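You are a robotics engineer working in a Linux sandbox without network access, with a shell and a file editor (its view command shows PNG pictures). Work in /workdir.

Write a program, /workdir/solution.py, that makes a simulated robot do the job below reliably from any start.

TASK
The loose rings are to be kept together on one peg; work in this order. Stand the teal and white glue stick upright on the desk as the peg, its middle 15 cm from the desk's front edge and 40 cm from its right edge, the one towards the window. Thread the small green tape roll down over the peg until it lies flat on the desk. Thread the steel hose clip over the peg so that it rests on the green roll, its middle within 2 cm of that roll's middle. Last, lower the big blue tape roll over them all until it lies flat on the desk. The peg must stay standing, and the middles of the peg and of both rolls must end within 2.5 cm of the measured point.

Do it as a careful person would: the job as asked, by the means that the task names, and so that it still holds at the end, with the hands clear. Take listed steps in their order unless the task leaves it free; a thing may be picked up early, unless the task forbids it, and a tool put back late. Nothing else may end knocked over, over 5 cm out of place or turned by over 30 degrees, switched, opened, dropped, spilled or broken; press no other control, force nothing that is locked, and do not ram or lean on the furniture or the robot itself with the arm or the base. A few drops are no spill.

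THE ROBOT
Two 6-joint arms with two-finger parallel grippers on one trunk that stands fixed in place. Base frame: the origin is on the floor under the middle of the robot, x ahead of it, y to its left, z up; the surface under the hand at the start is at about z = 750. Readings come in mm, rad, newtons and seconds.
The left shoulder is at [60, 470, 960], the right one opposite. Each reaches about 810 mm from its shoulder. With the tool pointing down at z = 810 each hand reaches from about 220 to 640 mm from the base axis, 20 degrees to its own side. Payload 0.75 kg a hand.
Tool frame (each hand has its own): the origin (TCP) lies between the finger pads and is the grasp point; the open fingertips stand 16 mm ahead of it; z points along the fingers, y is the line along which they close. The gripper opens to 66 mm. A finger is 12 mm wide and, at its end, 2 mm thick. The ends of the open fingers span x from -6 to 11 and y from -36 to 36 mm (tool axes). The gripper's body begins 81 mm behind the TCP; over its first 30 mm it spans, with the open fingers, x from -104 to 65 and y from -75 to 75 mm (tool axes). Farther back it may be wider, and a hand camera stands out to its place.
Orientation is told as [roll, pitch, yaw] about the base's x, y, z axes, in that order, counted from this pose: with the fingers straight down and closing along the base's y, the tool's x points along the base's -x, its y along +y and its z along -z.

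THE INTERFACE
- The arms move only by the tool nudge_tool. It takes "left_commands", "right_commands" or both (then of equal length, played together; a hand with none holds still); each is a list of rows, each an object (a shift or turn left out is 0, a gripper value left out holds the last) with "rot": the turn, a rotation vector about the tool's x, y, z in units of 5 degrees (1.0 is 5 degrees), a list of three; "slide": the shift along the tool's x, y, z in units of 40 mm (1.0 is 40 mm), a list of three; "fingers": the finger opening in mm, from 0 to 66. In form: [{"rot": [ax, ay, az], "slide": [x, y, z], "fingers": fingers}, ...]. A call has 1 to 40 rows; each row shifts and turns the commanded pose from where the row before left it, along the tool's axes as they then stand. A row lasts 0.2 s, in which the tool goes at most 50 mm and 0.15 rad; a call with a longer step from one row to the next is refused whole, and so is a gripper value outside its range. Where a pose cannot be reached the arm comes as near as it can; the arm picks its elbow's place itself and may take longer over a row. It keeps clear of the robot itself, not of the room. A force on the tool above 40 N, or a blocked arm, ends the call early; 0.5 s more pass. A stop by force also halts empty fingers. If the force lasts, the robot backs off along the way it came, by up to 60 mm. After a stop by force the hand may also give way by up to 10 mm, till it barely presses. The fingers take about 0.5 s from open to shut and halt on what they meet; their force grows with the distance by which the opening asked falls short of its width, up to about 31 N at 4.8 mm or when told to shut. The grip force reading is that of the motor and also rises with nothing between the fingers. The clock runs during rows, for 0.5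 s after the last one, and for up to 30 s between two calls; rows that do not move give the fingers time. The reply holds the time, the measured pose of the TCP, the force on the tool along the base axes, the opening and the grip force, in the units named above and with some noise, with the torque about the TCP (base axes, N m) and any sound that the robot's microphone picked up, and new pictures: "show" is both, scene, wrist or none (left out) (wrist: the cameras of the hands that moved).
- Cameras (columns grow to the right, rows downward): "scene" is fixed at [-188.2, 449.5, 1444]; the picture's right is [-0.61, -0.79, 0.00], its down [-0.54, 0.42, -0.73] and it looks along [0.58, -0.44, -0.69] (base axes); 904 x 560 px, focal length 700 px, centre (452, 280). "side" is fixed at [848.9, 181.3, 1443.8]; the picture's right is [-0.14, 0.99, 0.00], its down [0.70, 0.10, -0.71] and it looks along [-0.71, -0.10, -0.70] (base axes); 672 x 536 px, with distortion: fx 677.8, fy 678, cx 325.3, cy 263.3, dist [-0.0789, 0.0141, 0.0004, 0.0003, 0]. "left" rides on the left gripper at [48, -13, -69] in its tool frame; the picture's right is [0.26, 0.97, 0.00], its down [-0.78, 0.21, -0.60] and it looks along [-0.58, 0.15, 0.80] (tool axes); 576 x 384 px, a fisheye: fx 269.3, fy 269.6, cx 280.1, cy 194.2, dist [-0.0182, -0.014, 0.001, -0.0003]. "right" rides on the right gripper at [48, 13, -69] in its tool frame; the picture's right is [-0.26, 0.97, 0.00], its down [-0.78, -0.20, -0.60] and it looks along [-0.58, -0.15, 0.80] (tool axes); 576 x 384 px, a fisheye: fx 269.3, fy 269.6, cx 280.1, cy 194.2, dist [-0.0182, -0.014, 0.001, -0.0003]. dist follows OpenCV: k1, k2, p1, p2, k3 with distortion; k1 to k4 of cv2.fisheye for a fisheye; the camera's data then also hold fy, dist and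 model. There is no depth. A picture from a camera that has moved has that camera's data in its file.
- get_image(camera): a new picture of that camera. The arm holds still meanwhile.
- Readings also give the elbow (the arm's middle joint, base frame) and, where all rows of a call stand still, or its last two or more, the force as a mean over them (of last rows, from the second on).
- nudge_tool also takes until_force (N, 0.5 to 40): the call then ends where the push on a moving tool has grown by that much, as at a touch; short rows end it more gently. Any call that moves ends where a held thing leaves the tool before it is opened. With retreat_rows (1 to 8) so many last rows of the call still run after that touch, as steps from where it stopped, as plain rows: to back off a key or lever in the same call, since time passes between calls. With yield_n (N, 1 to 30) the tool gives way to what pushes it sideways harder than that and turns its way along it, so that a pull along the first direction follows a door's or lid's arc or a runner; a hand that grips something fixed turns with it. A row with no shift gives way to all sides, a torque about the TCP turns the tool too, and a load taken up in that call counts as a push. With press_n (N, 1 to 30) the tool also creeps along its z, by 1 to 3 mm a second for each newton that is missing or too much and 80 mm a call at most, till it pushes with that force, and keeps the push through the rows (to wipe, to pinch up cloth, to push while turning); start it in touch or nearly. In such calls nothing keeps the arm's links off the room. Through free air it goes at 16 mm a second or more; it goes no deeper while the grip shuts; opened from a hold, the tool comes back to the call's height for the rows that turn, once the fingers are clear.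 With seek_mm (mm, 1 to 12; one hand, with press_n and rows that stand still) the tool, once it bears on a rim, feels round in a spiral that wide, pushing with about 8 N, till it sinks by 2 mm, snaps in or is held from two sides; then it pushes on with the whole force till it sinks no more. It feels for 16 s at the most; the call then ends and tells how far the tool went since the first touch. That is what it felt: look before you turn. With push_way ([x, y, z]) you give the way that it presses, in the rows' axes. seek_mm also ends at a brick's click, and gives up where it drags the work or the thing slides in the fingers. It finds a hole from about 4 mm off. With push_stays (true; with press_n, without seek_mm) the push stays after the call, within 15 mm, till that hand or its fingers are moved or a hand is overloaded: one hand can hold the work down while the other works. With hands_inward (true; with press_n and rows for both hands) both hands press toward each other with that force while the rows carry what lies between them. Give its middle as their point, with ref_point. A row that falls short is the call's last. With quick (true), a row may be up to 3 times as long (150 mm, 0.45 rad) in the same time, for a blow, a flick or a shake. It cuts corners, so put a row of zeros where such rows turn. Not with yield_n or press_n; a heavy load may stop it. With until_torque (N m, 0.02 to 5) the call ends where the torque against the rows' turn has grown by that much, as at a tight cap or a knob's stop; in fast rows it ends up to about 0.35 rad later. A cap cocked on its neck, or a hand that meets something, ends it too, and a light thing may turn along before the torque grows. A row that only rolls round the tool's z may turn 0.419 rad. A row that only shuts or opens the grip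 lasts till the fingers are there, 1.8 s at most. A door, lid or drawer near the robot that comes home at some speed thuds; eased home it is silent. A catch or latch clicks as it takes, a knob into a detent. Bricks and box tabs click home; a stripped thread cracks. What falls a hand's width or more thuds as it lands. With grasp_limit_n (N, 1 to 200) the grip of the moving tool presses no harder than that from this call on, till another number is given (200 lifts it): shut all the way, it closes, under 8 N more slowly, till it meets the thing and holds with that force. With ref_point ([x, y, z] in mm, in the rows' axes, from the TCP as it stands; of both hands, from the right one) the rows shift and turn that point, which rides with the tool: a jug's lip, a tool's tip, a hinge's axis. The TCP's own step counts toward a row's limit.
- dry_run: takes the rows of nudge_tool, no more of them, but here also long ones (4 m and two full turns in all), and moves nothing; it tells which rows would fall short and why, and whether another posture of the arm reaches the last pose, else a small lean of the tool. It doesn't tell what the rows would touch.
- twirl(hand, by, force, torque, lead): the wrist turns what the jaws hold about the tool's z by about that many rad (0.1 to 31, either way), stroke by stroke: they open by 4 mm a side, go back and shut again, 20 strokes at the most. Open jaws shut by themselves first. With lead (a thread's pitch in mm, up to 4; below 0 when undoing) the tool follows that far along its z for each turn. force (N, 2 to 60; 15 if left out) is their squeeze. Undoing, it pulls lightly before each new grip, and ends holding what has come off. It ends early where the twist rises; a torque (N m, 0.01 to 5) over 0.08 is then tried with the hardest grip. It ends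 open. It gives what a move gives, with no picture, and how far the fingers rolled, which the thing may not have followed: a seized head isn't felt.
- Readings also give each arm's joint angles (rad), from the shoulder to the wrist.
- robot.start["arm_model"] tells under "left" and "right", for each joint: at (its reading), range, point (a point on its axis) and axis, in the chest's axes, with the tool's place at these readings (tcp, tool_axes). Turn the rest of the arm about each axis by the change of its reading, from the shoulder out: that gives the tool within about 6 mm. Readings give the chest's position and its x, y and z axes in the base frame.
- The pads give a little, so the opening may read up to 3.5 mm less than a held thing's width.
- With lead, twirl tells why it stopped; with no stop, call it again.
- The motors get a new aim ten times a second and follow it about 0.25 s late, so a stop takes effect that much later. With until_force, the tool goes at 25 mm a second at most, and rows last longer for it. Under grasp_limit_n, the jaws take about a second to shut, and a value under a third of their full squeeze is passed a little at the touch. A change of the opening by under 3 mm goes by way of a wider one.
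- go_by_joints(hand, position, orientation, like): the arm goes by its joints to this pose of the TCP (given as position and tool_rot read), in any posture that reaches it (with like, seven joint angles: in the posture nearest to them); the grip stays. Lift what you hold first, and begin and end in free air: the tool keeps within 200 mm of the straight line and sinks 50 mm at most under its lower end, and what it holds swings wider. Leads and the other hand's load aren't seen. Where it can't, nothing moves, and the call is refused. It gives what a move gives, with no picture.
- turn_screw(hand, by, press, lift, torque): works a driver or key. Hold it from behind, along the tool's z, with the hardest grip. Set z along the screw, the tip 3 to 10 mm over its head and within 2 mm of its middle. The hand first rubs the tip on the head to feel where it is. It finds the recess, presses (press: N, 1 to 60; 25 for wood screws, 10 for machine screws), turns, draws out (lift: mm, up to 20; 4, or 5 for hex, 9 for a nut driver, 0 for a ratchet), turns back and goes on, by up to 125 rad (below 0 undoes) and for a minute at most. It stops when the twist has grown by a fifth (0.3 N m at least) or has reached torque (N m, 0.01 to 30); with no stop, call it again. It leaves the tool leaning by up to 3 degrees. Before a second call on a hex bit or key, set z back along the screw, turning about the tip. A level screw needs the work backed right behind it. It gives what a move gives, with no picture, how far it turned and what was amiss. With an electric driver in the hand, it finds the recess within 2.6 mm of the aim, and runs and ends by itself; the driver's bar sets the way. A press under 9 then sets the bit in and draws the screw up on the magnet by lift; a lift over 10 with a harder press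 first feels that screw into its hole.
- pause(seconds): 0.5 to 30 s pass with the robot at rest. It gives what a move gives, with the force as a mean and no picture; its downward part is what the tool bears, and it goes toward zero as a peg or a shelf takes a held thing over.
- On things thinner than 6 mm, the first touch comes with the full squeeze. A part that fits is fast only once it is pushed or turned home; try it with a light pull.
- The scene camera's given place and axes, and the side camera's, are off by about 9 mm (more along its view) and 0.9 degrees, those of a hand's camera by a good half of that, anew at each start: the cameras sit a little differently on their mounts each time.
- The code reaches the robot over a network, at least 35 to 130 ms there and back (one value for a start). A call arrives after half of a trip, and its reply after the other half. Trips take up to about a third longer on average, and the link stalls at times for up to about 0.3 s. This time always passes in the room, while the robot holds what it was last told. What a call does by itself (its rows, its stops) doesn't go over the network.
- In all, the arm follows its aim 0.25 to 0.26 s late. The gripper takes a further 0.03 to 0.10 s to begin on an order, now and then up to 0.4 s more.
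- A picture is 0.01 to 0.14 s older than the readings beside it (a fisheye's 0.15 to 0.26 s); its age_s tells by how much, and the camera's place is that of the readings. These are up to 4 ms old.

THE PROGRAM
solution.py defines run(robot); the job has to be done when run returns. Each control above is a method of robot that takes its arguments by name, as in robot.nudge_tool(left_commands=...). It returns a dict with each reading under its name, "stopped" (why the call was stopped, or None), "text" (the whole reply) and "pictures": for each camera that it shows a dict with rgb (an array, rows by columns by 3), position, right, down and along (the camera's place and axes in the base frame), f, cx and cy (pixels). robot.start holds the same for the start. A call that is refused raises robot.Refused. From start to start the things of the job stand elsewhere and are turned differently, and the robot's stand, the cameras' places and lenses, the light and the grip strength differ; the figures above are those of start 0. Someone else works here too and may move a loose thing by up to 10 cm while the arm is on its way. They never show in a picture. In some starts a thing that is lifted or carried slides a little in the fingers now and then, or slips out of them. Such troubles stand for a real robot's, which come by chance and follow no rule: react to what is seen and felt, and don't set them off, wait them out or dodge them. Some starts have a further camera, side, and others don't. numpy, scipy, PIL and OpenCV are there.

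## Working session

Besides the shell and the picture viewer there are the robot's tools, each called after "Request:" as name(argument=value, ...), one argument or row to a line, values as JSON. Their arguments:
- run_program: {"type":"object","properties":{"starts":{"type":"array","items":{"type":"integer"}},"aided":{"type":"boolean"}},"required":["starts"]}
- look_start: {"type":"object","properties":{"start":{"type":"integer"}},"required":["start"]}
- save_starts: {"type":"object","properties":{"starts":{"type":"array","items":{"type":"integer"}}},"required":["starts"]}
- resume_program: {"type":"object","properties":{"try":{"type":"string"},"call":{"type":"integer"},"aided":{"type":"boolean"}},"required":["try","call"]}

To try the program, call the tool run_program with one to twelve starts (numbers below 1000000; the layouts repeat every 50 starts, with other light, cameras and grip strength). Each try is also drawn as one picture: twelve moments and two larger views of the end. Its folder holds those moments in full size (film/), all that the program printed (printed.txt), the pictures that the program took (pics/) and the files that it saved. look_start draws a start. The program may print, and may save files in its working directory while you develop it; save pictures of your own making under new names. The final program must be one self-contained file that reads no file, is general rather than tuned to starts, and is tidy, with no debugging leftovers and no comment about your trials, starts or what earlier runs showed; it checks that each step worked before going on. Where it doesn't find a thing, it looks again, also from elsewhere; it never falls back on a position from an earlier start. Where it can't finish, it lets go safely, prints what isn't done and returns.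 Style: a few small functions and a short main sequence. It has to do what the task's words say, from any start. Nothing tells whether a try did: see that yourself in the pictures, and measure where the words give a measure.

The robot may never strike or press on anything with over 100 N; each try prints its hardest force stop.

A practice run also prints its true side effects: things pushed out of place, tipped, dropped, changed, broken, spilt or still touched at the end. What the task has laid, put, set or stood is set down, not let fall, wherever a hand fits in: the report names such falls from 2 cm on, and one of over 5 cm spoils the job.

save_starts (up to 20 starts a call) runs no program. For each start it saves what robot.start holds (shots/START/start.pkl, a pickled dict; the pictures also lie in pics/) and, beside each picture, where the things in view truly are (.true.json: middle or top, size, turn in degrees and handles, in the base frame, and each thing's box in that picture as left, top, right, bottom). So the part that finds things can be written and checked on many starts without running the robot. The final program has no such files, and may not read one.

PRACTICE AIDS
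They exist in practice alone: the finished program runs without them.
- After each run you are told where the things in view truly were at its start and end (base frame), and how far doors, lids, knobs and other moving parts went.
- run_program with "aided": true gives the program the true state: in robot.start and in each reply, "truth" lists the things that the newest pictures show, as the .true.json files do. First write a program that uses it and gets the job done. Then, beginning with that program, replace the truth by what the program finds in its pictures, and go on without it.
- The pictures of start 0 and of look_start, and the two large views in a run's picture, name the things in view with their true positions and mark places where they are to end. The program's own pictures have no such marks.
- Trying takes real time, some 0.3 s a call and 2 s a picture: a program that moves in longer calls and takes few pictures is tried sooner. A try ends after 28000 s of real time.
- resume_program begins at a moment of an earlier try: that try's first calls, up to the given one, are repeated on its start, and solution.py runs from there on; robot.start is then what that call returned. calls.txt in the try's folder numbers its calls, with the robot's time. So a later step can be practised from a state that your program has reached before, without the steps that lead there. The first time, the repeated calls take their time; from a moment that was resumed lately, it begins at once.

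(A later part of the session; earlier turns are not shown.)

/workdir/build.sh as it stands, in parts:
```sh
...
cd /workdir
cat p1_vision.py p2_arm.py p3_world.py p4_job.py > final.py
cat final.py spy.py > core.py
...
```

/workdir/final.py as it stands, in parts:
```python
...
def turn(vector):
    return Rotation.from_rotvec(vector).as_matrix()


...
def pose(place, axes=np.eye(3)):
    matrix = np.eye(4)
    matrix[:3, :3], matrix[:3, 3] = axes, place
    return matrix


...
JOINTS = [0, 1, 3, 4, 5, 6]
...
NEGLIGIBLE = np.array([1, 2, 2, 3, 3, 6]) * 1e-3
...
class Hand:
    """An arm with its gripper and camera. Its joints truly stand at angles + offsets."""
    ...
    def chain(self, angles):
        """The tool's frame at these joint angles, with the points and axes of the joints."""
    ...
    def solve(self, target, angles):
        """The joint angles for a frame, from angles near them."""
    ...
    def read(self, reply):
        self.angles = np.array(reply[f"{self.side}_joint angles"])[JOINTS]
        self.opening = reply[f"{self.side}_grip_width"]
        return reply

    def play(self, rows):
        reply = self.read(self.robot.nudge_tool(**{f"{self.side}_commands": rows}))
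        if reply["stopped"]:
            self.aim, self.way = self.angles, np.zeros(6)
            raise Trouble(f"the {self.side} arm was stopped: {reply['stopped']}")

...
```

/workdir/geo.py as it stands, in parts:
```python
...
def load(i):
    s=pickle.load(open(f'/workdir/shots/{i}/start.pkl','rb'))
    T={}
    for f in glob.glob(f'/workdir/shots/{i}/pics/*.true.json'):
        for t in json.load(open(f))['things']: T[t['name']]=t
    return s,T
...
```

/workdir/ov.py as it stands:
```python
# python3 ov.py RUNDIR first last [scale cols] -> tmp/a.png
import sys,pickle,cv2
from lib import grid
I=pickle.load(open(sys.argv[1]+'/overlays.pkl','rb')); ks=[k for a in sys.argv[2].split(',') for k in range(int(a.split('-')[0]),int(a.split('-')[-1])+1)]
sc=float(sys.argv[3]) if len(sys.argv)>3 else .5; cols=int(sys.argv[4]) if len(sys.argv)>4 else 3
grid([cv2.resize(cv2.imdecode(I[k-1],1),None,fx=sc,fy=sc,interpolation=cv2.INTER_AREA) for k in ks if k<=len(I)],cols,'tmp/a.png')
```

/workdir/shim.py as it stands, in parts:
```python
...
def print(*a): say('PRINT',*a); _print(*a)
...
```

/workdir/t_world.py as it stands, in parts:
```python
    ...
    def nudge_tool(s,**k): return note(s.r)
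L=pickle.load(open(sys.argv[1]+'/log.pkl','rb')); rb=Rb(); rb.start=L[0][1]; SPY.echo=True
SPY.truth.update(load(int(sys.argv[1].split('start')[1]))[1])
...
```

View /workdir/tmp/a.png

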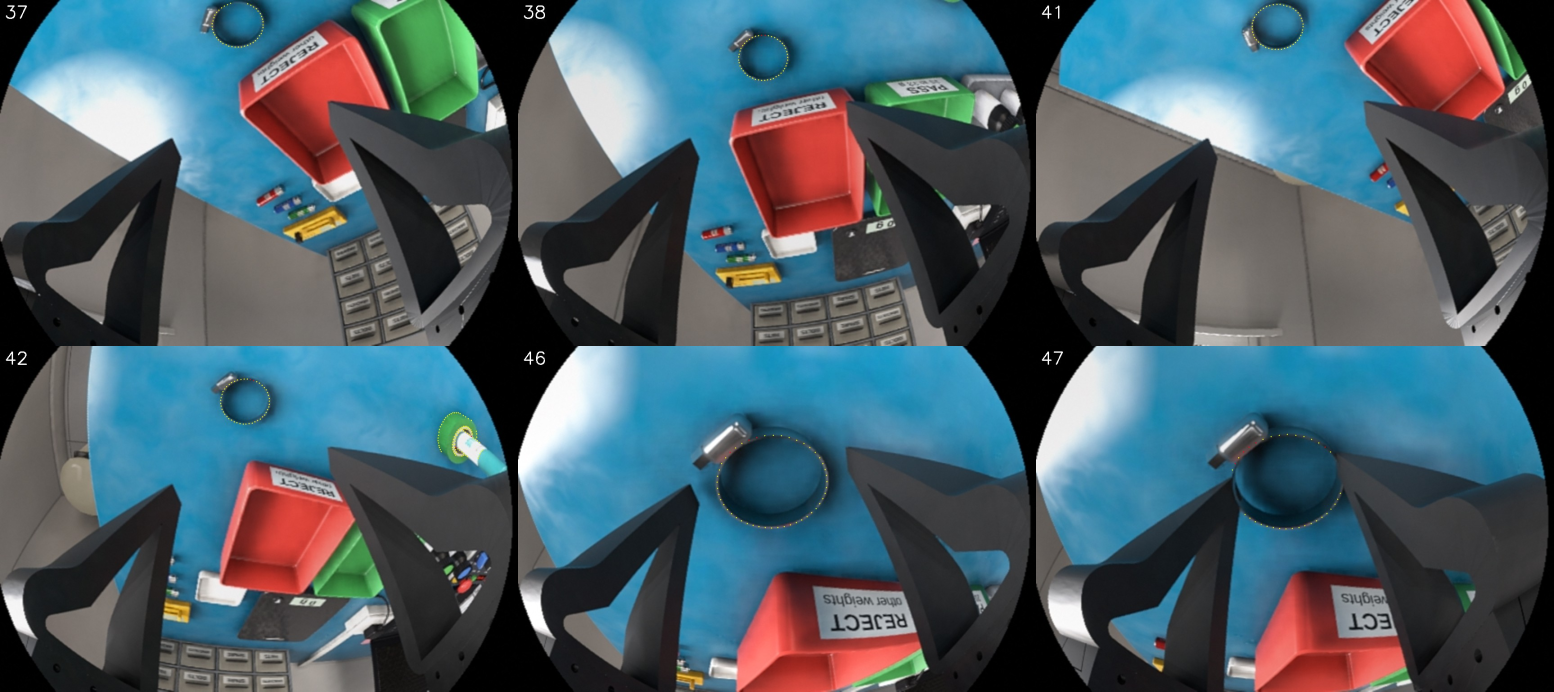

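View /workdir/runs/011_start1/film.png

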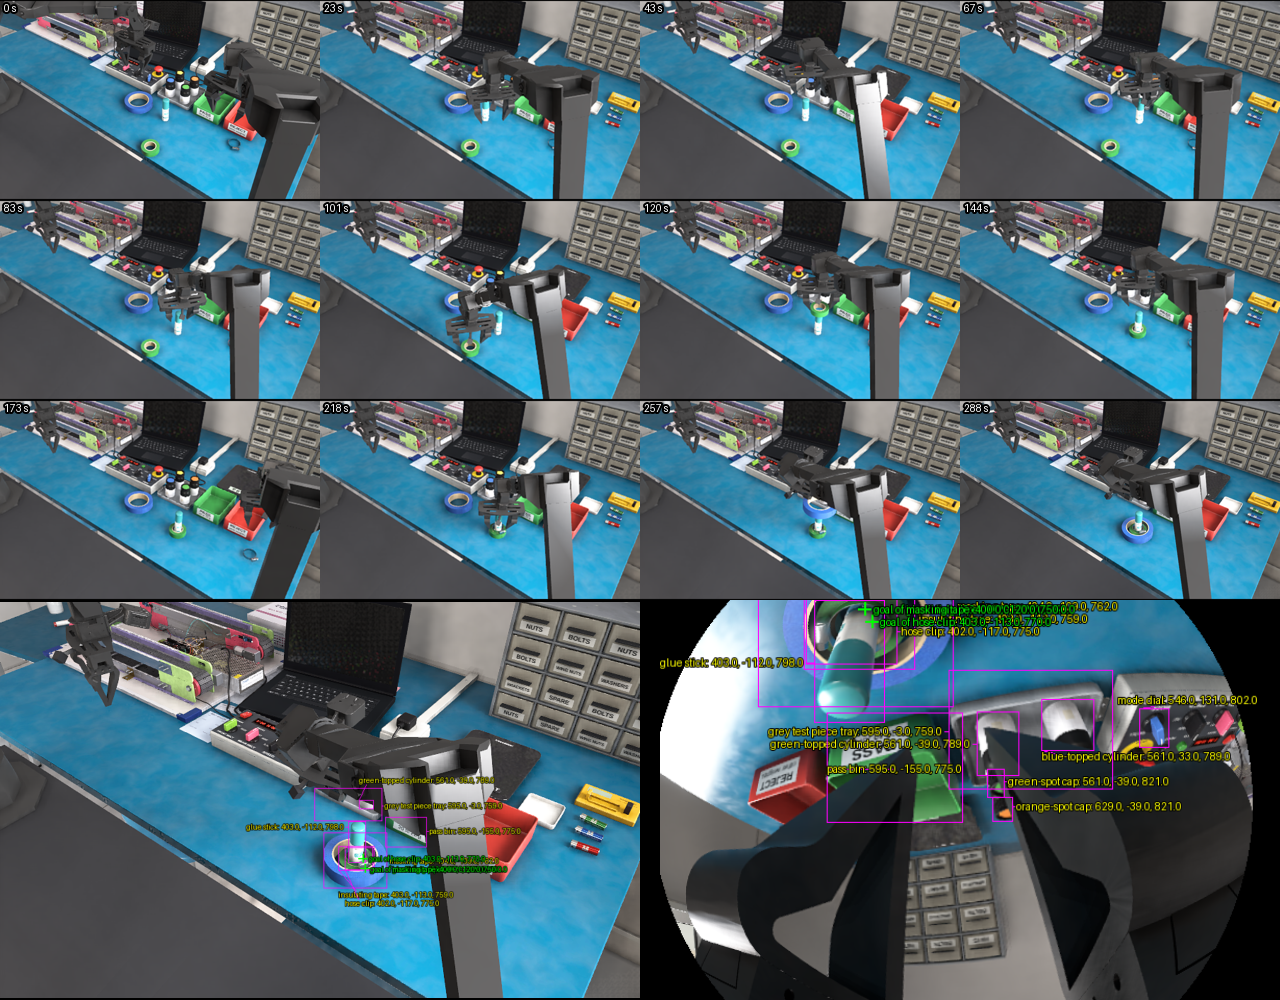

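Request:
run_program(
  starts=[0,2,3,4],
  aided=true,
)

```text
start 0: the program ran to its end; ended at 386 s after 278 calls; force stops 0; side effects: none; picture: runs/012_start0/film.png
truly, at the start (base frame, mm): glue stick middle [461.0, 128.0, 798.0], turned 107.0 degrees; teal desk front strip top [385.0, 400.0, 750.0], turned -90.0 degrees; insulating tape middle [450.0, 8.0, 759.0], turned -76.0 degrees; hose clip middle [309.0, -174.0, 756.0], turned -58.0 degrees; masking tape middle [310.0, 334.0, 762.0], turned 21.0 degrees; mode dial middle [546.0, 181.0, 802.0], turned to 0.0 degrees (shut 0.0, open 60.0); speed dial middle [546.0, 246.0, 802.0], turned to 90.0 degrees (shut 0.0, open 180.0); blue-spot cap middle [561.0, 83.0, 821.0], turned -90.0 degrees; rear belt selector middle [546.0, 312.0, 802.0], turned to 0.0 degrees (shut -45.0, open 45.0); emergency stop button middle [608.0, 179.0, 819.0], slid to 0.0 (shut 0.0, open 6.0); blue-topped cylinder middle [561.0, 83.0, 789.0], turned -90.0 degrees; reset button middle [609.0, 230.0, 794.0], slid to -0.0 (shut 0.0, open 3.0); front belt selector middle [546.0, 378.0, 802.0], turned to 0.0 degrees (shut -45.0, open 45.0); jog button middle [609.0, 265.0, 794.0], slid to -0.0 (shut 0.0, open 3.0); green-spot cap middle [561.0, 11.0, 821.0], turned -40.0 degrees; yellow-spot cap middle [629.0, 83.0, 821.0], turned 10.0 degrees
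truly, at the end (base frame, mm): glue stick middle [406.0, -68.0, 798.0], turned 66.0 degrees; teal desk front strip top [385.0, 400.0, 750.0], turned -90.0 degrees; insulating tape middle [408.0, -71.0, 759.0], turned -66.0 degrees; hose clip middle [405.0, -72.0, 775.0], turned -60.0 degrees; masking tape middle [408.0, -66.0, 762.0], turned 4.0 degrees; green-spot cap middle [561.0, 11.0, 821.0], turned -40.0 degrees; green-topped cylinder middle [561.0, 11.0, 789.0], turned -40.0 degrees; blue-spot cap middle [561.0, 83.0, 821.0], turned -90.0 degrees; blue-topped cylinder middle [561.0, 83.0, 789.0], turned -90.0 degrees; orange-spot cap middle [629.0, 11.0, 821.0], turned 60.0 degrees; pass bin middle [595.0, -105.0, 775.0], turned -90.0 degrees; grey test piece tray middle [595.0, 47.0, 759.0], turned -90.0 degrees; orange-topped cylinder middle [629.0, 11.0, 789.0], turned 60.0 degrees; yellow-spot cap middle [629.0, 83.0, 821.0], turned 10.0 degrees; mode dial middle [546.0, 181.0, 802.0], turned to 0.0 degrees (shut 0.0, open 60.0); yellow-topped cylinder middle [629.0, 83.0, 789.0], turned 10.0 degrees
truly, parts that move: mode dial turns from 0 (shut) to 60 (open) degrees: 0 at the start, 0 to 0 on the way, 0 at the end; speed dial turns from 0 (shut) to 180 (open) degrees: 90 at the start, 90 to 90 on the way, 90 at the end; rear belt selector turns from -45 (shut) to 45 (open) degrees: 0 at the start, 0 to 0 on the way, 0 at the end; emergency stop button slides from 0 (shut) to 6 (open) mm: 0 at the start, 0 to 0 on the way, 0 at the end; reset button slides from 0 (shut) to 3 (open) mm: -0 at the start, -0 to -0 on the way, -0 at the end; front belt selector turns from -45 (shut) to 45 (open) degrees: 0 at the start, 0 to 0 on the way, 0 at the end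; jog button slides from 0 (shut) to 3 (open) mm: -0 at the start, -0 to -0 on the way, -0 at the end; power switch turns from -11 (shut) to 11 (open) degrees: 11 at the start, 11 to 11 on the way, 11 at the end
the hose clip has moved

start 2: the program ran to its end; ended at 362 s after 257 calls; force stops 0; side effects: none; picture: runs/012_start2/film.png
truly, at the start (base frame, mm): glue stick middle [469.0, 112.0, 798.0], turned 2.0 degrees; teal desk front strip top [385.0, 400.0, 750.0], turned -90.0 degrees; insulating tape middle [421.0, 11.0, 759.0], turned 141.0 degrees; hose clip middle [379.0, -156.0, 756.0], turned 36.0 degrees; masking tape middle [435.0, 247.0, 762.0], turned 65.0 degrees; blue-spot cap middle [561.0, 83.0, 821.0], turned -90.0 degrees; mode dial middle [546.0, 181.0, 802.0], turned to 0.0 degrees (shut 0.0, open 60.0); speed dial middle [546.0, 246.0, 802.0], turned to 90.0 degrees (shut 0.0, open 180.0); green-spot cap middle [561.0, 11.0, 821.0], turned -40.0 degrees; blue-topped cylinder middle [561.0, 83.0, 789.0], turned -90.0 degrees; emergency stop button middle [608.0, 179.0, 819.0], slid to 0.0 (shut 0.0, open 6.0); green-topped cylinder middle [561.0, 11.0, 789.0], turned -40.0 degrees; rear belt selector middle [546.0, 312.0, 802.0], turned to 0.0 degrees (shut -45.0, open 45.0); yellow-spot cap middle [629.0, 83.0, 821.0], turned 10.0 degrees; reset button middle [609.0, 230.0, 794.0], slid to -0.0 (shut 0.0, open 3.0); orange-spot cap middle [629.0, 11.0, 821.0], turned 60.0 degrees
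truly, at the end (base frame, mm): glue stick middle [427.0, -66.0, 798.0], turned -38.0 degrees; teal desk front strip top [385.0, 400.0, 750.0], turned -90.0 degrees; insulating tape middle [426.0, -67.0, 759.0], turned 139.0 degrees; hose clip middle [426.0, -68.0, 775.0], turned -14.0 degrees; masking tape middle [428.0, -66.0, 762.0], turned 66.0 degrees; green-spot cap middle [561.0, 11.0, 821.0], turned -40.0 degrees; green-topped cylinder middle [561.0, 11.0, 789.0], turned -40.0 degrees; pass bin middle [595.0, -105.0, 775.0], turned -90.0 degrees; orange-spot cap middle [629.0, 11.0, 821.0], turned 60.0 degrees; blue-spot cap middle [561.0, 83.0, 821.0], turned -90.0 degrees; orange-topped cylinder middle [629.0, 11.0, 789.0], turned 60.0 degrees; blue-topped cylinder middle [561.0, 83.0, 789.0], turned -90.0 degrees; reject bin middle [595.0, -235.0, 775.0], turned -90.0 degrees; grey test piece tray middle [595.0, 47.0, 759.0], turned -90.0 degrees; yellow-spot cap middle [629.0, 83.0, 821.0], turned 10.0 degrees; yellow-topped cylinder middle [629.0, 83.0, 789.0], turned 10.0 degrees
truly, parts that move: mode dial turns from 0 (shut) to 60 (open) degrees: 0 at the start, 0 to 0 on the way, 0 at the end; speed dial turns from 0 (shut) to 180 (open) degrees: 90 at the start, 90 to 90 on the way, 90 at the end; emergency stop button slides from 0 (shut) to 6 (open) mm: 0 at the start, 0 to 0 on the way, 0 at the end; rear belt selector turns from -45 (shut) to 45 (open) degrees: 0 at the start, 0 to 0 on the way, 0 at the end; reset button slides from 0 (shut) to 3 (open) mm: -0 at the start, -0 to -0 on the way, -0 at the end; front belt selector turns from -45 (shut) to 45 (open) degrees: 0 at the start, 0 to 0 on the way, 0 at the end; power switch turns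 from -11 (shut) to 11 (open) degrees: 11 at the start, 11 to 11 on the way, 11 at the end; jog button slides from 0 (shut) to 3 (open) mm: -0 at the start, -0 to -0 on the way, -0 at the end

start 3: the program ran to its end; ended at 391 s after 276 calls; force stops 0; side effects: none; picture: runs/012_start3/film.png
truly, at the start (base frame, mm): glue stick middle [461.0, 10.0, 798.0], turned 114.0 degrees; teal desk front strip top [385.0, 400.0, 750.0], turned -90.0 degrees; insulating tape middle [452.0, 128.0, 759.0], turned -140.0 degrees; hose clip middle [452.0, -196.0, 756.0], turned 102.0 degrees; masking tape middle [380.0, 349.0, 762.0], turned -172.0 degrees; mode dial middle [546.0, 181.0, 802.0], turned to 0.0 degrees (shut 0.0, open 60.0); speed dial middle [546.0, 246.0, 802.0], turned to 90.0 degrees (shut 0.0, open 180.0); blue-spot cap middle [561.0, 83.0, 821.0], turned -90.0 degrees; rear belt selector middle [546.0, 312.0, 802.0], turned to 0.0 degrees (shut -45.0, open 45.0); emergency stop button middle [608.0, 179.0, 819.0], slid to 0.0 (shut 0.0, open 6.0); blue-topped cylinder middle [561.0, 83.0, 789.0], turned -90.0 degrees; reset button middle [609.0, 230.0, 794.0], slid to -0.0 (shut 0.0, open 3.0); green-spot cap middle [561.0, 11.0, 821.0], turned -40.0 degrees; front belt selector middle [546.0, 378.0, 802.0], turned to 0.0 degrees (shut -45.0, open 45.0); jog button middle [609.0, 265.0, 794.0], slid to -0.0 (shut 0.0, open 3.0); yellow-spot cap middle [629.0, 83.0, 821.0], turned 10.0 degrees
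truly, at the end (base frame, mm): glue stick middle [398.0, -64.0, 798.0], turned 145.0 degrees; teal desk front strip top [385.0, 400.0, 750.0], turned -90.0 degrees; insulating tape middle [401.0, -66.0, 759.0], turned 150.0 degrees; hose clip middle [400.0, -64.0, 775.0], turned 146.0 degrees; masking tape middle [400.0, -62.0, 762.0], turned 84.0 degrees; green-spot cap middle [561.0, 11.0, 821.0], turned -40.0 degrees; green-topped cylinder middle [561.0, 11.0, 789.0], turned -40.0 degrees; blue-spot cap middle [561.0, 83.0, 821.0], turned -90.0 degrees; blue-topped cylinder middle [561.0, 83.0, 789.0], turned -90.0 degrees; orange-spot cap middle [629.0, 11.0, 821.0], turned 60.0 degrees; pass bin middle [595.0, -105.0, 775.0], turned -90.0 degrees; grey test piece tray middle [595.0, 47.0, 759.0], turned -90.0 degrees; orange-topped cylinder middle [629.0, 11.0, 789.0], turned 60.0 degrees; mode dial middle [546.0, 181.0, 802.0], turned to 0.0 degrees (shut 0.0, open 60.0); yellow-spot cap middle [629.0, 83.0, 821.0], turned 10.0 degrees; yellow-topped cylinder middle [629.0, 83.0, 789.0], turned 10.0 degrees
truly, parts that move: mode dial turns from 0 (shut) to 60 (open) degrees: 0 at the start, 0 to 0 on the way, 0 at the end; speed dial turns from 0 (shut) to 180 (open) degrees: 90 at the start, 90 to 90 on the way, 90 at the end; rear belt selector turns from -45 (shut) to 45 (open) degrees: 0 at the start, 0 to 0 on the way, 0 at the end; emergency stop button slides from 0 (shut) to 6 (open) mm: 0 at the start, 0 to 0 on the way, 0 at the end; reset button slides from 0 (shut) to 3 (open) mm: -0 at the start, -0 to -0 on the way, -0 at the end; front belt selector turns from -45 (shut) to 45 (open) degrees: 0 at the start, 0 to 0 on the way, 0 at the end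; jog button slides from 0 (shut) to 3 (open) mm: -0 at the start, -0 to -0 on the way, -0 at the end; power switch turns from -11 (shut) to 11 (open) degrees: 11 at the start, 11 to 11 on the way, 11 at the end

start 4: the program ran to its end; ended at 511 s after 293 calls; force stops 0; side effects: none; picture: runs/012_start4/film.png
truly, at the start (base frame, mm): glue stick middle [487.0, 36.0, 798.0], turned 168.0 degrees; teal desk front strip top [385.0, 450.0, 750.0], turned -90.0 degrees; insulating tape middle [303.0, 112.0, 759.0], turned 91.0 degrees; hose clip middle [462.0, -99.0, 756.0], turned -37.0 degrees; masking tape middle [311.0, 354.0, 762.0], turned -119.0 degrees; blue-spot cap middle [561.0, 133.0, 821.0], turned -90.0 degrees; mode dial middle [546.0, 231.0, 802.0], turned to 0.0 degrees (shut 0.0, open 60.0); speed dial middle [546.0, 296.0, 802.0], turned to 90.0 degrees (shut 0.0, open 180.0); green-spot cap middle [561.0, 61.0, 821.0], turned -40.0 degrees; blue-topped cylinder middle [561.0, 133.0, 789.0], turned -90.0 degrees; emergency stop button middle [608.0, 229.0, 819.0], slid to 0.0 (shut 0.0, open 6.0); green-topped cylinder middle [561.0, 61.0, 789.0], turned -40.0 degrees; rear belt selector middle [546.0, 362.0, 802.0], turned to 0.0 degrees (shut -45.0, open 45.0); yellow-spot cap middle [629.0, 133.0, 821.0], turned 10.0 degrees; reset button middle [609.0, 280.0, 794.0], slid to -0.0 (shut 0.0, open 3.0); jog button middle [609.0, 315.0, 794.0], slid to -0.0 (shut 0.0, open 3.0)
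truly, at the end (base frame, mm): glue stick middle [402.0, -12.0, 798.0], turned 166.0 degrees; teal desk front strip top [385.0, 450.0, 750.0], turned -90.0 degrees; insulating tape middle [406.0, -12.0, 759.0], turned 42.0 degrees; hose clip middle [401.0, -17.0, 775.0], turned -14.0 degrees; masking tape middle [403.0, -10.0, 762.0], turned 131.0 degrees; green-spot cap middle [561.0, 61.0, 821.0], turned -40.0 degrees; green-topped cylinder middle [561.0, 61.0, 789.0], turned -40.0 degrees; blue-spot cap middle [561.0, 133.0, 821.0], turned -90.0 degrees; blue-topped cylinder middle [561.0, 133.0, 789.0], turned -90.0 degrees; orange-spot cap middle [629.0, 61.0, 821.0], turned 60.0 degrees; pass bin middle [595.0, -55.0, 775.0], turned -90.0 degrees; grey test piece tray middle [595.0, 97.0, 759.0], turned -90.0 degrees; orange-topped cylinder middle [629.0, 61.0, 789.0], turned 60.0 degrees; mode dial middle [546.0, 231.0, 802.0], turned to 0.0 degrees (shut 0.0, open 60.0); yellow-spot cap middle [629.0, 133.0, 821.0], turned 10.0 degrees; yellow-topped cylinder middle [629.0, 133.0, 789.0], turned 10.0 degrees
truly, parts that move: mode dial turns from 0 (shut) to 60 (open) degrees: 0 at the start, 0 to 0 on the way, 0 at the end; speed dial turns from 0 (shut) to 180 (open) degrees: 90 at the start, 90 to 90 on the way, 90 at the end; emergency stop button slides from 0 (shut) to 6 (open) mm: 0 at the start, 0 to 0 on the way, 0 at the end; rear belt selector turns from -45 (shut) to 45 (open) degrees: 0 at the start, 0 to 0 on the way, 0 at the end; reset button slides from 0 (shut) to 3 (open) mm: -0 at the start, -0 to -0 on the way, -0 at the end; jog button slides from 0 (shut) to 3 (open) mm: -0 at the start, -0 to -0 on the way, -0 at the end; front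 belt selector turns from -45 (shut) to 45 (open) degrees: 0 at the start, 0 to 0 on the way, 0 at the end; power switch turns from -11 (shut) to 11 (open) degrees: 11 at the start, 11 to 11 on the way, 11 at the end
the green tape roll is not where it was
the green tape roll is not where it was
the green tape roll is not where it was
the green tape roll is not where it was
the green tape roll is not where it was
```

```bash
cd /workdir && for s in 0 2 3 4; do echo "--- $s"; grep -n -B3 -A1 "desk" runs/012_start$s/out.txt | grep -v glide | cut -c1-170 | head -24; done; python3 ov.py runs/012_start2 1-4 0.6 2
```

```text
--- 0
3:look 1 right [ 348.3 -328.8  917.2] ['desk']
4-    best finger 0.85 [ 0.2 -4.9  1.1] 8788 0.5s
5-    fit finger vis 1.00 match 1.00 shift [-0.5 -0.1 -0.2] [ 0.1  0.  -0.5]
6:    best desk   0.62 [ 257.2 -482.7  750. ] 1462 0.1s
7:    fit desk   vis 0.45 match 1.00 shift [-12.4  16.7  -1.7] [ 0.7  0.8 -1.5]
8:    seen desk err[ 3.5 -2.9 -0. ] | offsets [ 0.  -0.1 -0.1 -1.1 -0.2 -0.8]
10:look 2 right [ 340.6 -398.9  922. ] ['desk']
11:    fit desk   vis 0.42 match 1.00 shift [-2.2  0.9  0.3] [-0.6 -0.3  0.1]
12:    seen desk err[ 0.1  4.7 -0. ] | offsets [ 0.3  0.  -0.3 -0.4 -0.1 -0.4]
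--- 2
3:look 1 right [ 348.8 -328.4  918.8] ['desk']
4-    best finger 0.85 [-8.2  3.3  2.8] 8788 0.5s
5-    fit finger vis 1.00 match 1.00 shift [-0.1 -0.1  0.2] [-0.4 -0.1  0.1]
6:    best desk   0.51 [ 286.9 -493.2  750. ] 1527 0.1s
7:    fit desk   vis 0.50 match 0.61 shift [ 3.3  8.9 -2.2] [ 0.9 -1.1 -1.7]
8:    seen desk err[ 37.  -20.8  -0. ] | offsets [ 0.2  0.1  0.2 -0.4  1.1 -1.2]
10:look 2 right [ 339.7 -399.8  919.5] ['desk']
11:    fit desk   vis 0.49 match 0.79 shift [-28.8  12.9   5.2] [-1.   2.9 -1.8]
12:    seen desk err[30.4 -2.6  0. ] | offsets [ 0.3  0.5 -0.  -0.  -2.  -2.9]
--- 3
3:look 1 right [ 347.9 -327.5  920.3] ['desk']
4-    best finger 0.85 [ 3.   3.6 -7.7] 8788 0.5s
5-    fit finger vis 1.00 match 0.99 shift [-0.  -0.2 -0.6] [ 0.1  0.  -0.2]
6:    best desk   0.76 [ 265.9 -503.9  750. ] 1539 0.1s
7:    fit desk   vis 0.51 match 1.00 shift [-5.9  5.9 -0.1] [-0.   1.1  0.9]
8:    seen desk err[ 15.3 -27.9  -0. ] | offsets [-0.2 -0.2 -0.2 -0.5 -0.7  0.8]
10:look 2 right [ 340.4 -401.2  919.8] ['desk']
11:    fit desk   vis 0.52 match 1.00 shift [-3.7  5.5  3.5] [-2.4  0.1  1.2]
12:    seen desk err[ 9.9 -4.5 -0. ] | offsets [-0.1 -0.1 -0.4  2.2 -1.1  0.9]
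--- 4
3:look 1 right [ 349.5 -330.8  918.9] ['desk']
4-    best finger 0.85 [ 2.9  6.2 -4.2] 8788 0.5s
5-    fit finger vis 1.00 match 0.99 shift [-0.2  0.4  0.6] [-0.2  0.2  0.1]
6:    best desk   0.74 [ 238.6 -418.7  750. ] 1502 0.1s
7:    fit desk   vis 0.44 match 0.96 shift [ 4.9 10.2 -0.9] [ 0.3  0.  -0.7]
8:    seen desk err[-5.9  8.2 -0. ] | offsets [ 0.  -0.1  0.  -0.3  0.2 -0.4]
10:look 2 right [ 340.9 -399.2  920. ] ['desk']
11:    fit desk   vis 0.33 match 1.00 shift [ 0.9 -0.2 -0.4] [ 0.6  0.2 -0.5]
12:    best desk   0.66 [ 239.8 -421.7  750. ] 1498 0.1s
13:    fit desk   vis 0.33 match 1.00 shift [ 5.3  9.9 -0.1] [ 0.4  0.1 -0.6]
14-    seen  | offsets [ 0.  -0.1  0.  -0.3  0.2 -0.4]
16:look 3 right [ 399.  -299.3  919.9] ['desk']
17:    fit desk   vis 0.46 match 1.00 shift [-0.2  0.9  0.9] [0.6 0.3 0. ]
18:    seen desk err[-3.4  4.   0. ] | offsets [-0.1  0.   0.1 -1.  -0.  -0.5]
```

View /workdir/tmp/a.png

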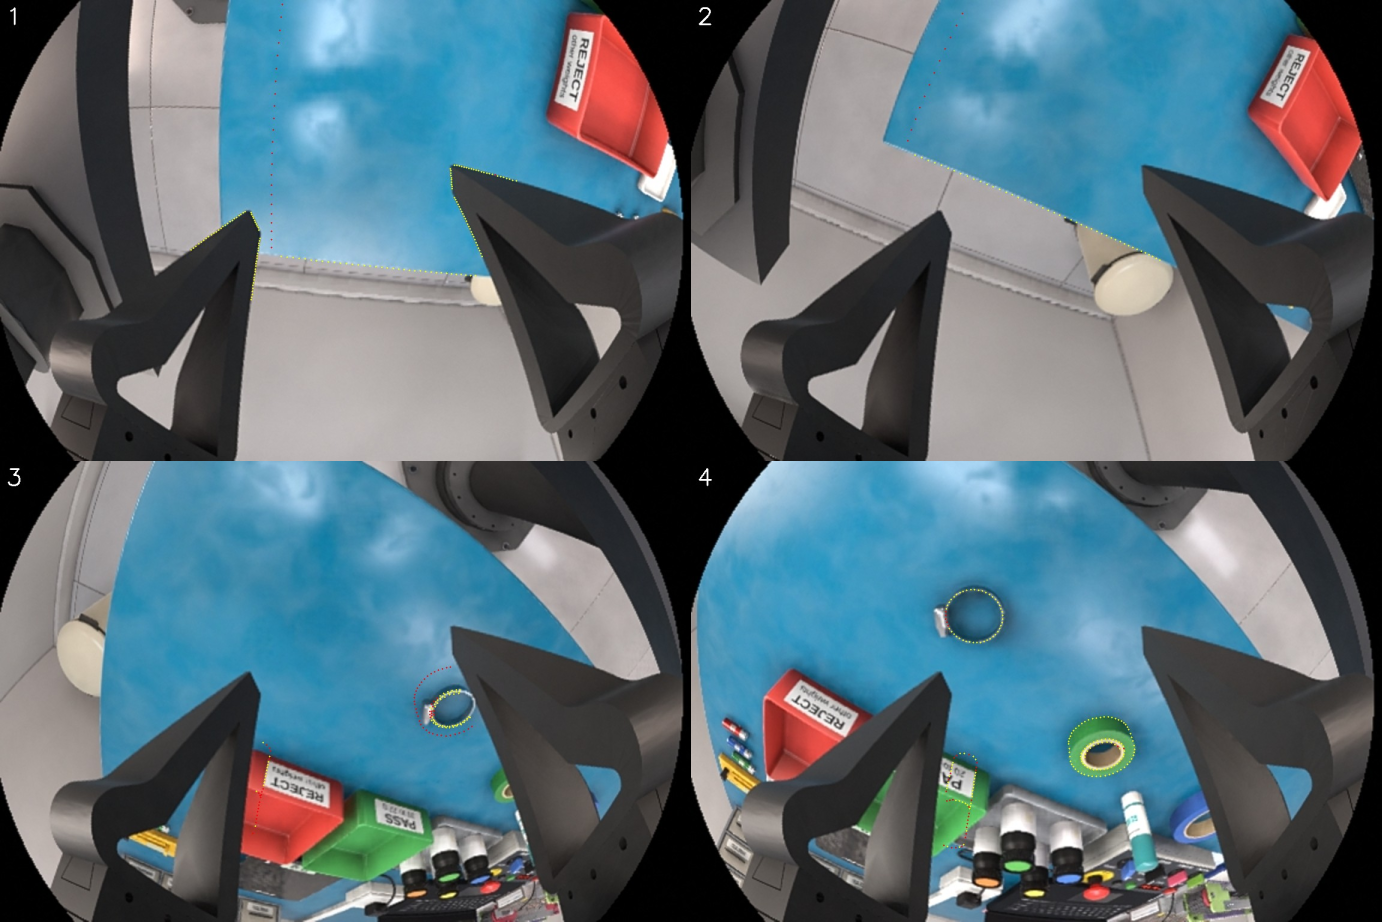

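```bash
cd /workdir; grep -n -E "^==|PRINT|!!!" runs/012_start4/out.txt | cut -c1-120; n=$(grep -n "PRINT" runs/012_start4/out.txt | head -1 | cut -d: -f1); sed -n $((n-16)),$((n+32))p runs/012_start4/out.txt | cut -c1-170
```

```text
50:== pick right glue stick [486.9  27.4 832.5] yaw 11 lean 35 call 16
90:== place right glue stick [400.6 -22.2 832.4] yaw 10 lean 35 call 37
134:== pick right green tape roll [304.1 111.4 773.7] yaw 70 lean 30 call 56
141:PRINT the green tape roll is not where it was
165:== pick right green tape roll [304.3 111.4 773.7] yaw 60 lean 30 call 68
174:PRINT the green tape roll is not where it was
198:== pick right green tape roll [304.  111.2 773.7] yaw 60 lean 30 call 81
207:PRINT the green tape roll is not where it was
231:== pick right green tape roll [304.2 111.5 773.7] yaw 70 lean 30 call 94
240:PRINT the green tape roll is not where it was
263:== pick right green tape roll [304.2 111.1 773.7] yaw 60 lean 30 call 107
271:PRINT the green tape roll is not where it was
294:== pick right green tape roll [303.6 111.2 773.7] yaw 60 lean 30 call 120
329:== place right green tape roll [403.7 -17.4 773.9] yaw 10 lean 30 call 137
391:== pick right hose clip [467.5 -98.3 770.3] yaw 25 lean 15 call 161
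430:== place right hose clip [405.8 -14.3 789.8] yaw 50 lean 15 call 178
495:== pick left blue tape roll [347.7 319.4 781.6] yaw 46 lean 20 call 206
523:== place left blue tape roll [307.2  30.2 781.7] yaw -30 lean 20 call 221
584:== pick right blue tape roll [290.3  85.8 781.7] yaw 67 lean 25 call 250
626:== place right blue tape roll [382.   27.4 782.1] yaw 30 lean 25 call 266
    fit glue s vis 0.99 match 0.71 shift [0.6 3.3 2.6] [ 0.3 -0.2 -0.2]
    fit hose c vis 1.00 match 0.81 shift [-0.3 -0.4 -0.4] [-0.2  0.2  0.1]
    seen glue  err[ 3.3 -5.4  0.1]; hose  err[ 2.  -4.7 -0.2] | offsets [ 0.1  0.4 -0.2 -2.3 -0.2  0.2]
    glide right [403.2 -17.2 900. ] yaw 10 lean 35 err [ 0.4 -0.5 -6.5] t=94
    glide right [403.7 -17.7 900. ] yaw 10 lean 35 err [-0.3 -1.  -0.6] t=95
look 21 right [403.3 -18.7 899.4] []
    fit glue s vis 0.45 match 0.88 shift [-2.1 -0.2  0.6] [ 0.1 -0.3  0. ]
    fit hose c vis 1.00 match 0.96 shift [-0.5 -0.8 -0.7] [-0.2  0.2  0.1]
    seen glue  err[ 3.3 -5.4  0.1]; hose  err[ 2.5 -4.7 -0.3] | offsets [ 0.1  0.3 -0.1 -2.5 -0.4  0.3]
== pick right green tape roll [304.1 111.4 773.7] yaw 70 lean 30 call 56
    glide right [304.1 111.4 900. ] yaw 70 lean 30 err [-1.3  0.4  7.4] t=100
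    fingers 66 -> 66.2
look 22 right [303.7 112.4 907.2] ['green']
    fit green  vis 0.33 match 0.26 shift [3.4 3.8 0.5] [ 0.1 -0.   0.1]
    best green  0.16 [477.4  65.7 750. ] 14431 0.7s
    seen  | offsets [ 0.1  0.3 -0.1 -2.5 -0.4  0.3]
PRINT the green tape roll is not where it was
    glide right [ 330. -300.  900.] yaw 45 lean 0 err [-0.7  1.7  1.1] t=109
look 23 right [ 329.3 -298.3  901.1] ['green']
    best green  0.18 [ 286.6 -197.2  750. ] 21462 0.9s
    seen  | offsets [ 0.1  0.3 -0.1 -2.5 -0.4  0.3]
    glide right [ 330. -130.  900.] yaw 50 lean 0 err [-0.3 -0.  -0.7] t=114
look 24 right [ 329.7 -130.   899.3] ['green']
    fit glue s vis 1.00 match 0.91 shift [ 1.6 -0.8  2.2] [ 0.1 -0.  -0.2]
    fit hose c vis 1.00 match 0.98 shift [ 1.  -0.8 -1.3] [0.  0.2 0. ]
    best green  0.20 [463.3  42.6 750. ] 19242 0.7s
    fit green  vis 0.45 match 0.28 shift [10.3  2.3  0.1] [ 0. -0. -0.]
    seen glue  err[ 3.2 -5.3  0.1]; hose  err[ 3.  -5.  -0.3] | offsets [ 0.3  0.4 -0.1 -2.6 -0.5  0. ]
    glide right [ 300. -380.  980.] yaw 20 lean 0 err [-0.3  1.4 -0.3] t=119
    glide left [320. 330. 900.] yaw -10 lean 0 err [ 0.2 -0.4 -1.7] t=121
look 25 left [320.2 329.6 898.3] ['green']
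    fit blue t vis 1.00 match 0.70 shift [-0.5  0.2 -1. ] [ 0.  -0.   0.6]
    best green  0.17 [466.5 414.8 750. ] 19110 0.4s
    seen blue  err[ 1.6  0.5 -0. ] | offsets [ 0.1  0.5 -0.3 -1.1 -0.4  0.3]
    glide left [330. 220. 900.] yaw -45 lean 0 err [-0.8 -0.5  0.5] t=124
look 26 left [329.2 219.5 900.5] ['green']
    fit blue t vis 0.52 match 0.96 shift [ 0.1 -0.1  0.3] [-0.2 -0.1  0.4]
    best green  0.51 [304.3 112.6 750. ] 18512 0.6s
    fit green  vis 0.48 match 0.80 shift [0.7 0.  0.5] [-0.1  0.   0.1]
    seen blue  err[ 1.6  0.7 -0. ]; green err[2.1 0.7 0. ] | offsets [ 0.1  0.6 -0.4 -1.2 -0.4  0.4]
== pick right green tape roll [304.3 111.4 773.7] yaw 60 lean 30 call 68
    glide left [300. 380. 980.] yaw -20 lean 0 err [-1.7 -0.4  2. ] t=129
    glide right [304.3 111.4 900. ] yaw 60 lean 30 err [-2.4 -2.8 -2.9] t=135
    fingers 66 -> 66.2
look 27 right [301.3 109.9 898.2] ['green']
    fit green  vis 0.41 match 0.19 shift [-0.3  3.3  1. ] [ 0.2 -0.   0. ]
    best green  0.24 [317.7 112.3 750. ] 16188 0.6s
    fit green  vis 0.50 match 0.22 shift [-1.1  1.3 -1.3] [-0.1  0.   0.1]
    seen  | offsets [ 0.3  0.4 -0.1 -2.6 -0.5  0. ]
```

```bash
cd /workdir && grep -n "^look" runs/012_start4/out.txt | sed -n '22p;27p;32p;37p;42p;47p;48p' ; python3 ov.py runs/012_start4 22,26,27,47,48,51 0.45 3
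```

```text
137:look 22 right [303.7 112.4 907.2] ['green']
169:look 27 right [301.3 109.9 898.2] ['green']
202:look 32 right [299.1 111.7 895.8] ['green']
235:look 37 right [302.  110.7 895.2] ['green']
267:look 42 right [303.4 110.5 899.6] ['green']
298:look 47 right [298.4 112.4 896.4] ['green']
302:look 48 right [304.  107.9 843.8] ['green']
```

View /workdir/tmp/a.png

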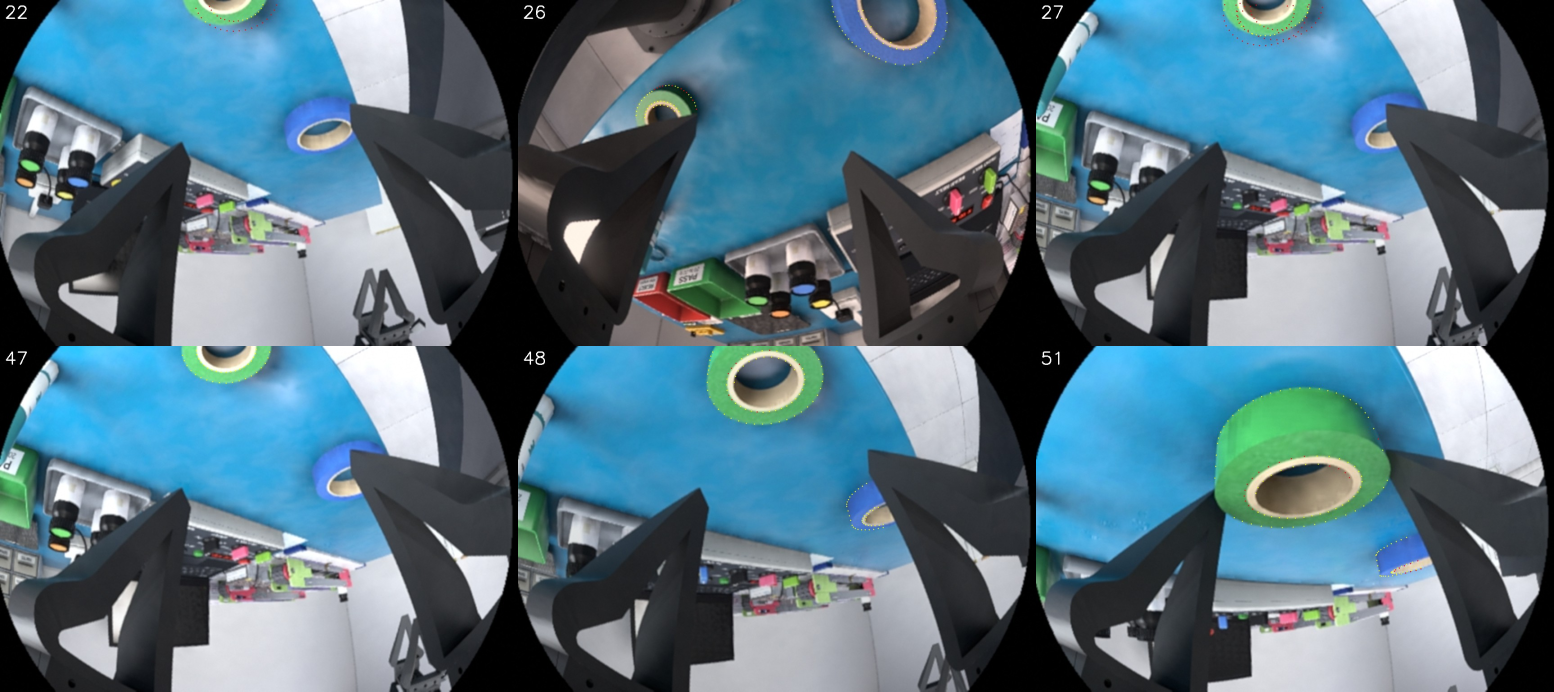

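```bash
cd /workdir
cat > t_lag.py <<'E'
import sys,pickle,glob,numpy as np
exec(open('final.py').read())
np.set_printoptions(precision=1,suppress=True,linewidth=200)
class R: pass
def data(run):
    log=pickle.load(open(run+'/log.pkl','rb')); r=R(); r.start=log[0][2]; out=[]
    for side in ('left','right'):
        h=Hand(r,side); cmd=h.chain(h.angles)[0]; aim=h.angles.copy(); q=h.angles.copy(); t=0
        for name,k,rep in log[1:]:
            rows=k.get(side+'_commands'); q2=np.array(rep[side+'_joint angles'])[JOINTS]
            if rows and any('rot' in x for x in rows):
                a0=aim
                for x in rows:
                    cmd=cmd@pose(np.array(x['slide'])*40,turn(np.radians(np.array(x['rot'])*5))); aim=h.solve(cmd,aim)
                out.append(dict(run=run,side=side,a0=a0,a1=aim,q0=q,q1=q2,n=len(rows),t=rep['time_s'],call=rep['call']))
            q=q2
    return out
D=sum([data(r) for r in sorted(glob.glob('runs/01[12]*'))],[])
pickle.dump(D,open('tmp/lag.pkl','wb')); print(len(D))
import cv2
img=np.full((900,1500,3),255,np.uint8)
for j in range(6):
    ox,oy=250+500*(j%3),225+450*(j//3); s=[9,3.5,5,8,8,8][j]
    cv2.line(img,(ox-240,oy),(ox+240,oy),(200,200,200)); cv2.line(img,(ox,oy-215),(ox,oy+215),(200,200,200)); cv2.line(img,(ox-215,oy+215),(ox+215,oy-215),(200,200,200))
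    for v in range(-60,61,10):
        if abs(v*s)<215: cv2.putText(img,str(v),(int(ox+v*s),oy+12),0,.35,(0,0,0)); cv2.putText(img,str(v),(ox+2,int(oy-v*s)),0,.35,(0,0,0))
    way={}
    for d in D:
        da,dq=(d['a1']-d['a0'])[j]*1e3,(d['q1']-d['q0'])[j]*1e3; key=d['run'],d['side']; w=way.get(key,0)
        neg=NEGLIGIBLE[j]*1e3; rev=abs(da)>neg and np.sign(da)!=w
        if abs(da)>neg: way[key]=np.sign(da)
        if abs(da*s)<240 and abs(dq*s)<220: cv2.circle(img,(int(ox+da*s),int(oy-dq*s)),2,(0,0,255) if rev else (255,0,0),-1)
cv2.imwrite('tmp/a.png',img)
E
python3 t_lag.py
```

```text
743
```

View /workdir/tmp/a.png

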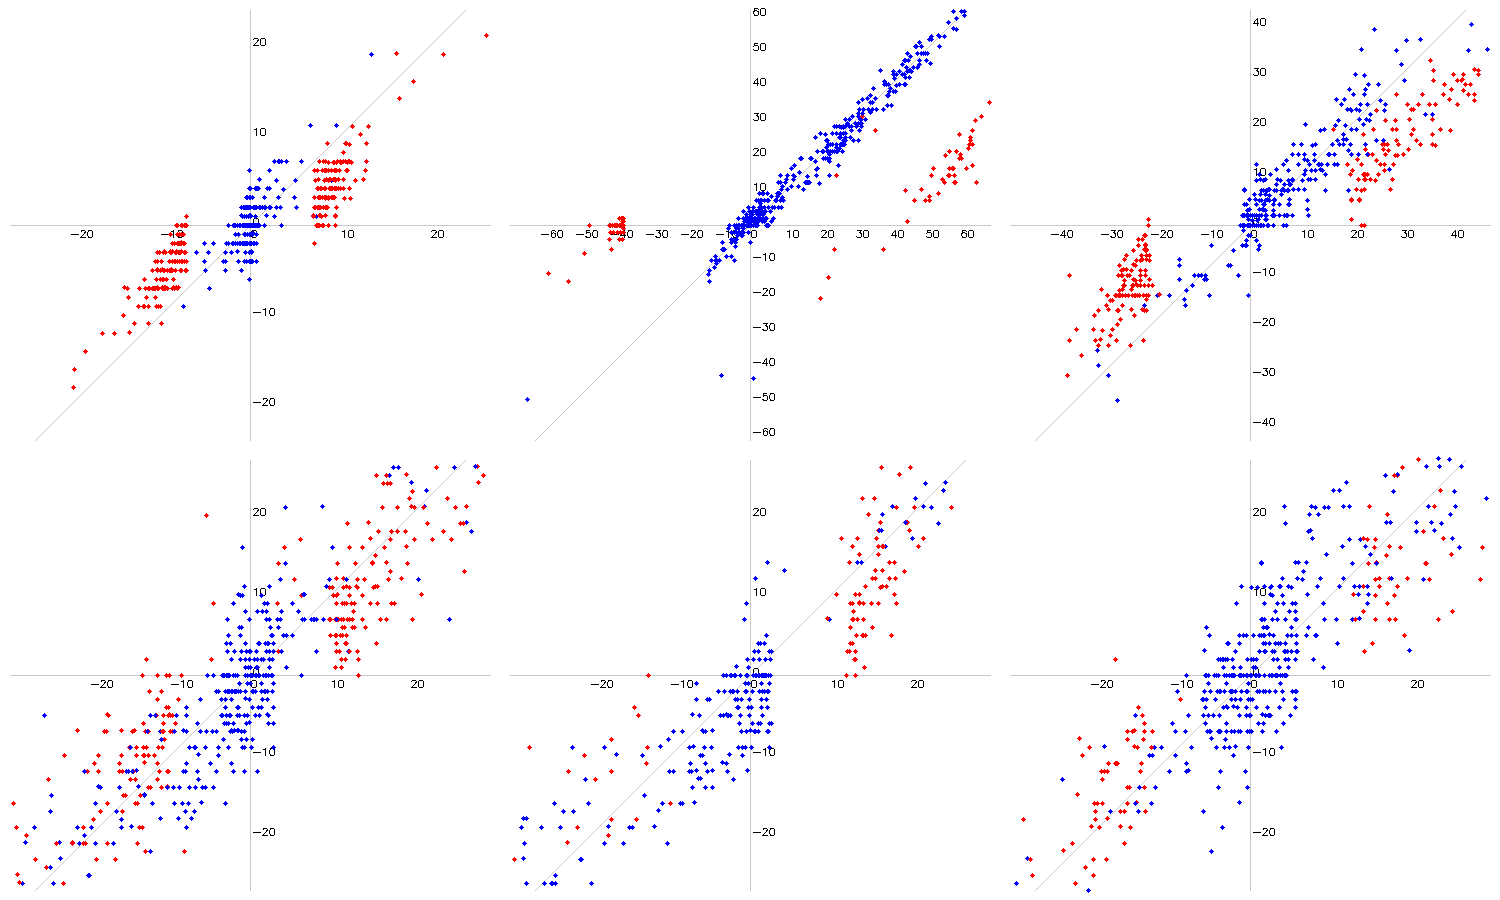

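```bash
cd /workdir && cat > t_lag2.py <<'E'
import pickle,numpy as np,cv2
D=[d for d in pickle.load(open('tmp/lag.pkl','rb')) if d['side']=='right']
runs=sorted({d['run'] for d in D}); cols=[(0,0,255),(255,0,0),(0,160,0),(200,0,200),(0,160,200)]
img=np.full((900,1500,3),255,np.uint8)
for j in range(6):
    ox,oy=250+500*(j%3),225+450*(j//3); s=[14,4.5,9,10,10,10][j]
    cv2.line(img,(ox-240,oy),(ox+240,oy),(200,200,200)); cv2.line(img,(ox,oy-215),(ox,oy+215),(200,200,200))
    f=lambda v:np.arcsinh(v/4)*42
    for v in (-300,-100,-30,-10,10,30,100,300): cv2.putText(img,str(v),(int(ox+f(v)),oy+12),0,.35,(0,0,0))
    for v in range(-60,61,5):
        if abs(v*s)<215: cv2.putText(img,str(v),(ox+2,int(oy-v*s)),0,.35,(0,0,0))
    for d in D:
        dq,L=(d['q1']-d['q0'])[j]*1e3,(d['a1']-d['q1'])[j]*1e3
        if abs(f(dq))<240 and abs(L*s)<220: cv2.circle(img,(int(ox+f(dq+np.random.uniform(-.4,.4))),int(oy-L*s)),2,cols[runs.index(d['run'])],-1)
cv2.imwrite('tmp/a.png',img)
E
python3 t_lag2.py
```

```text
(no output)
```

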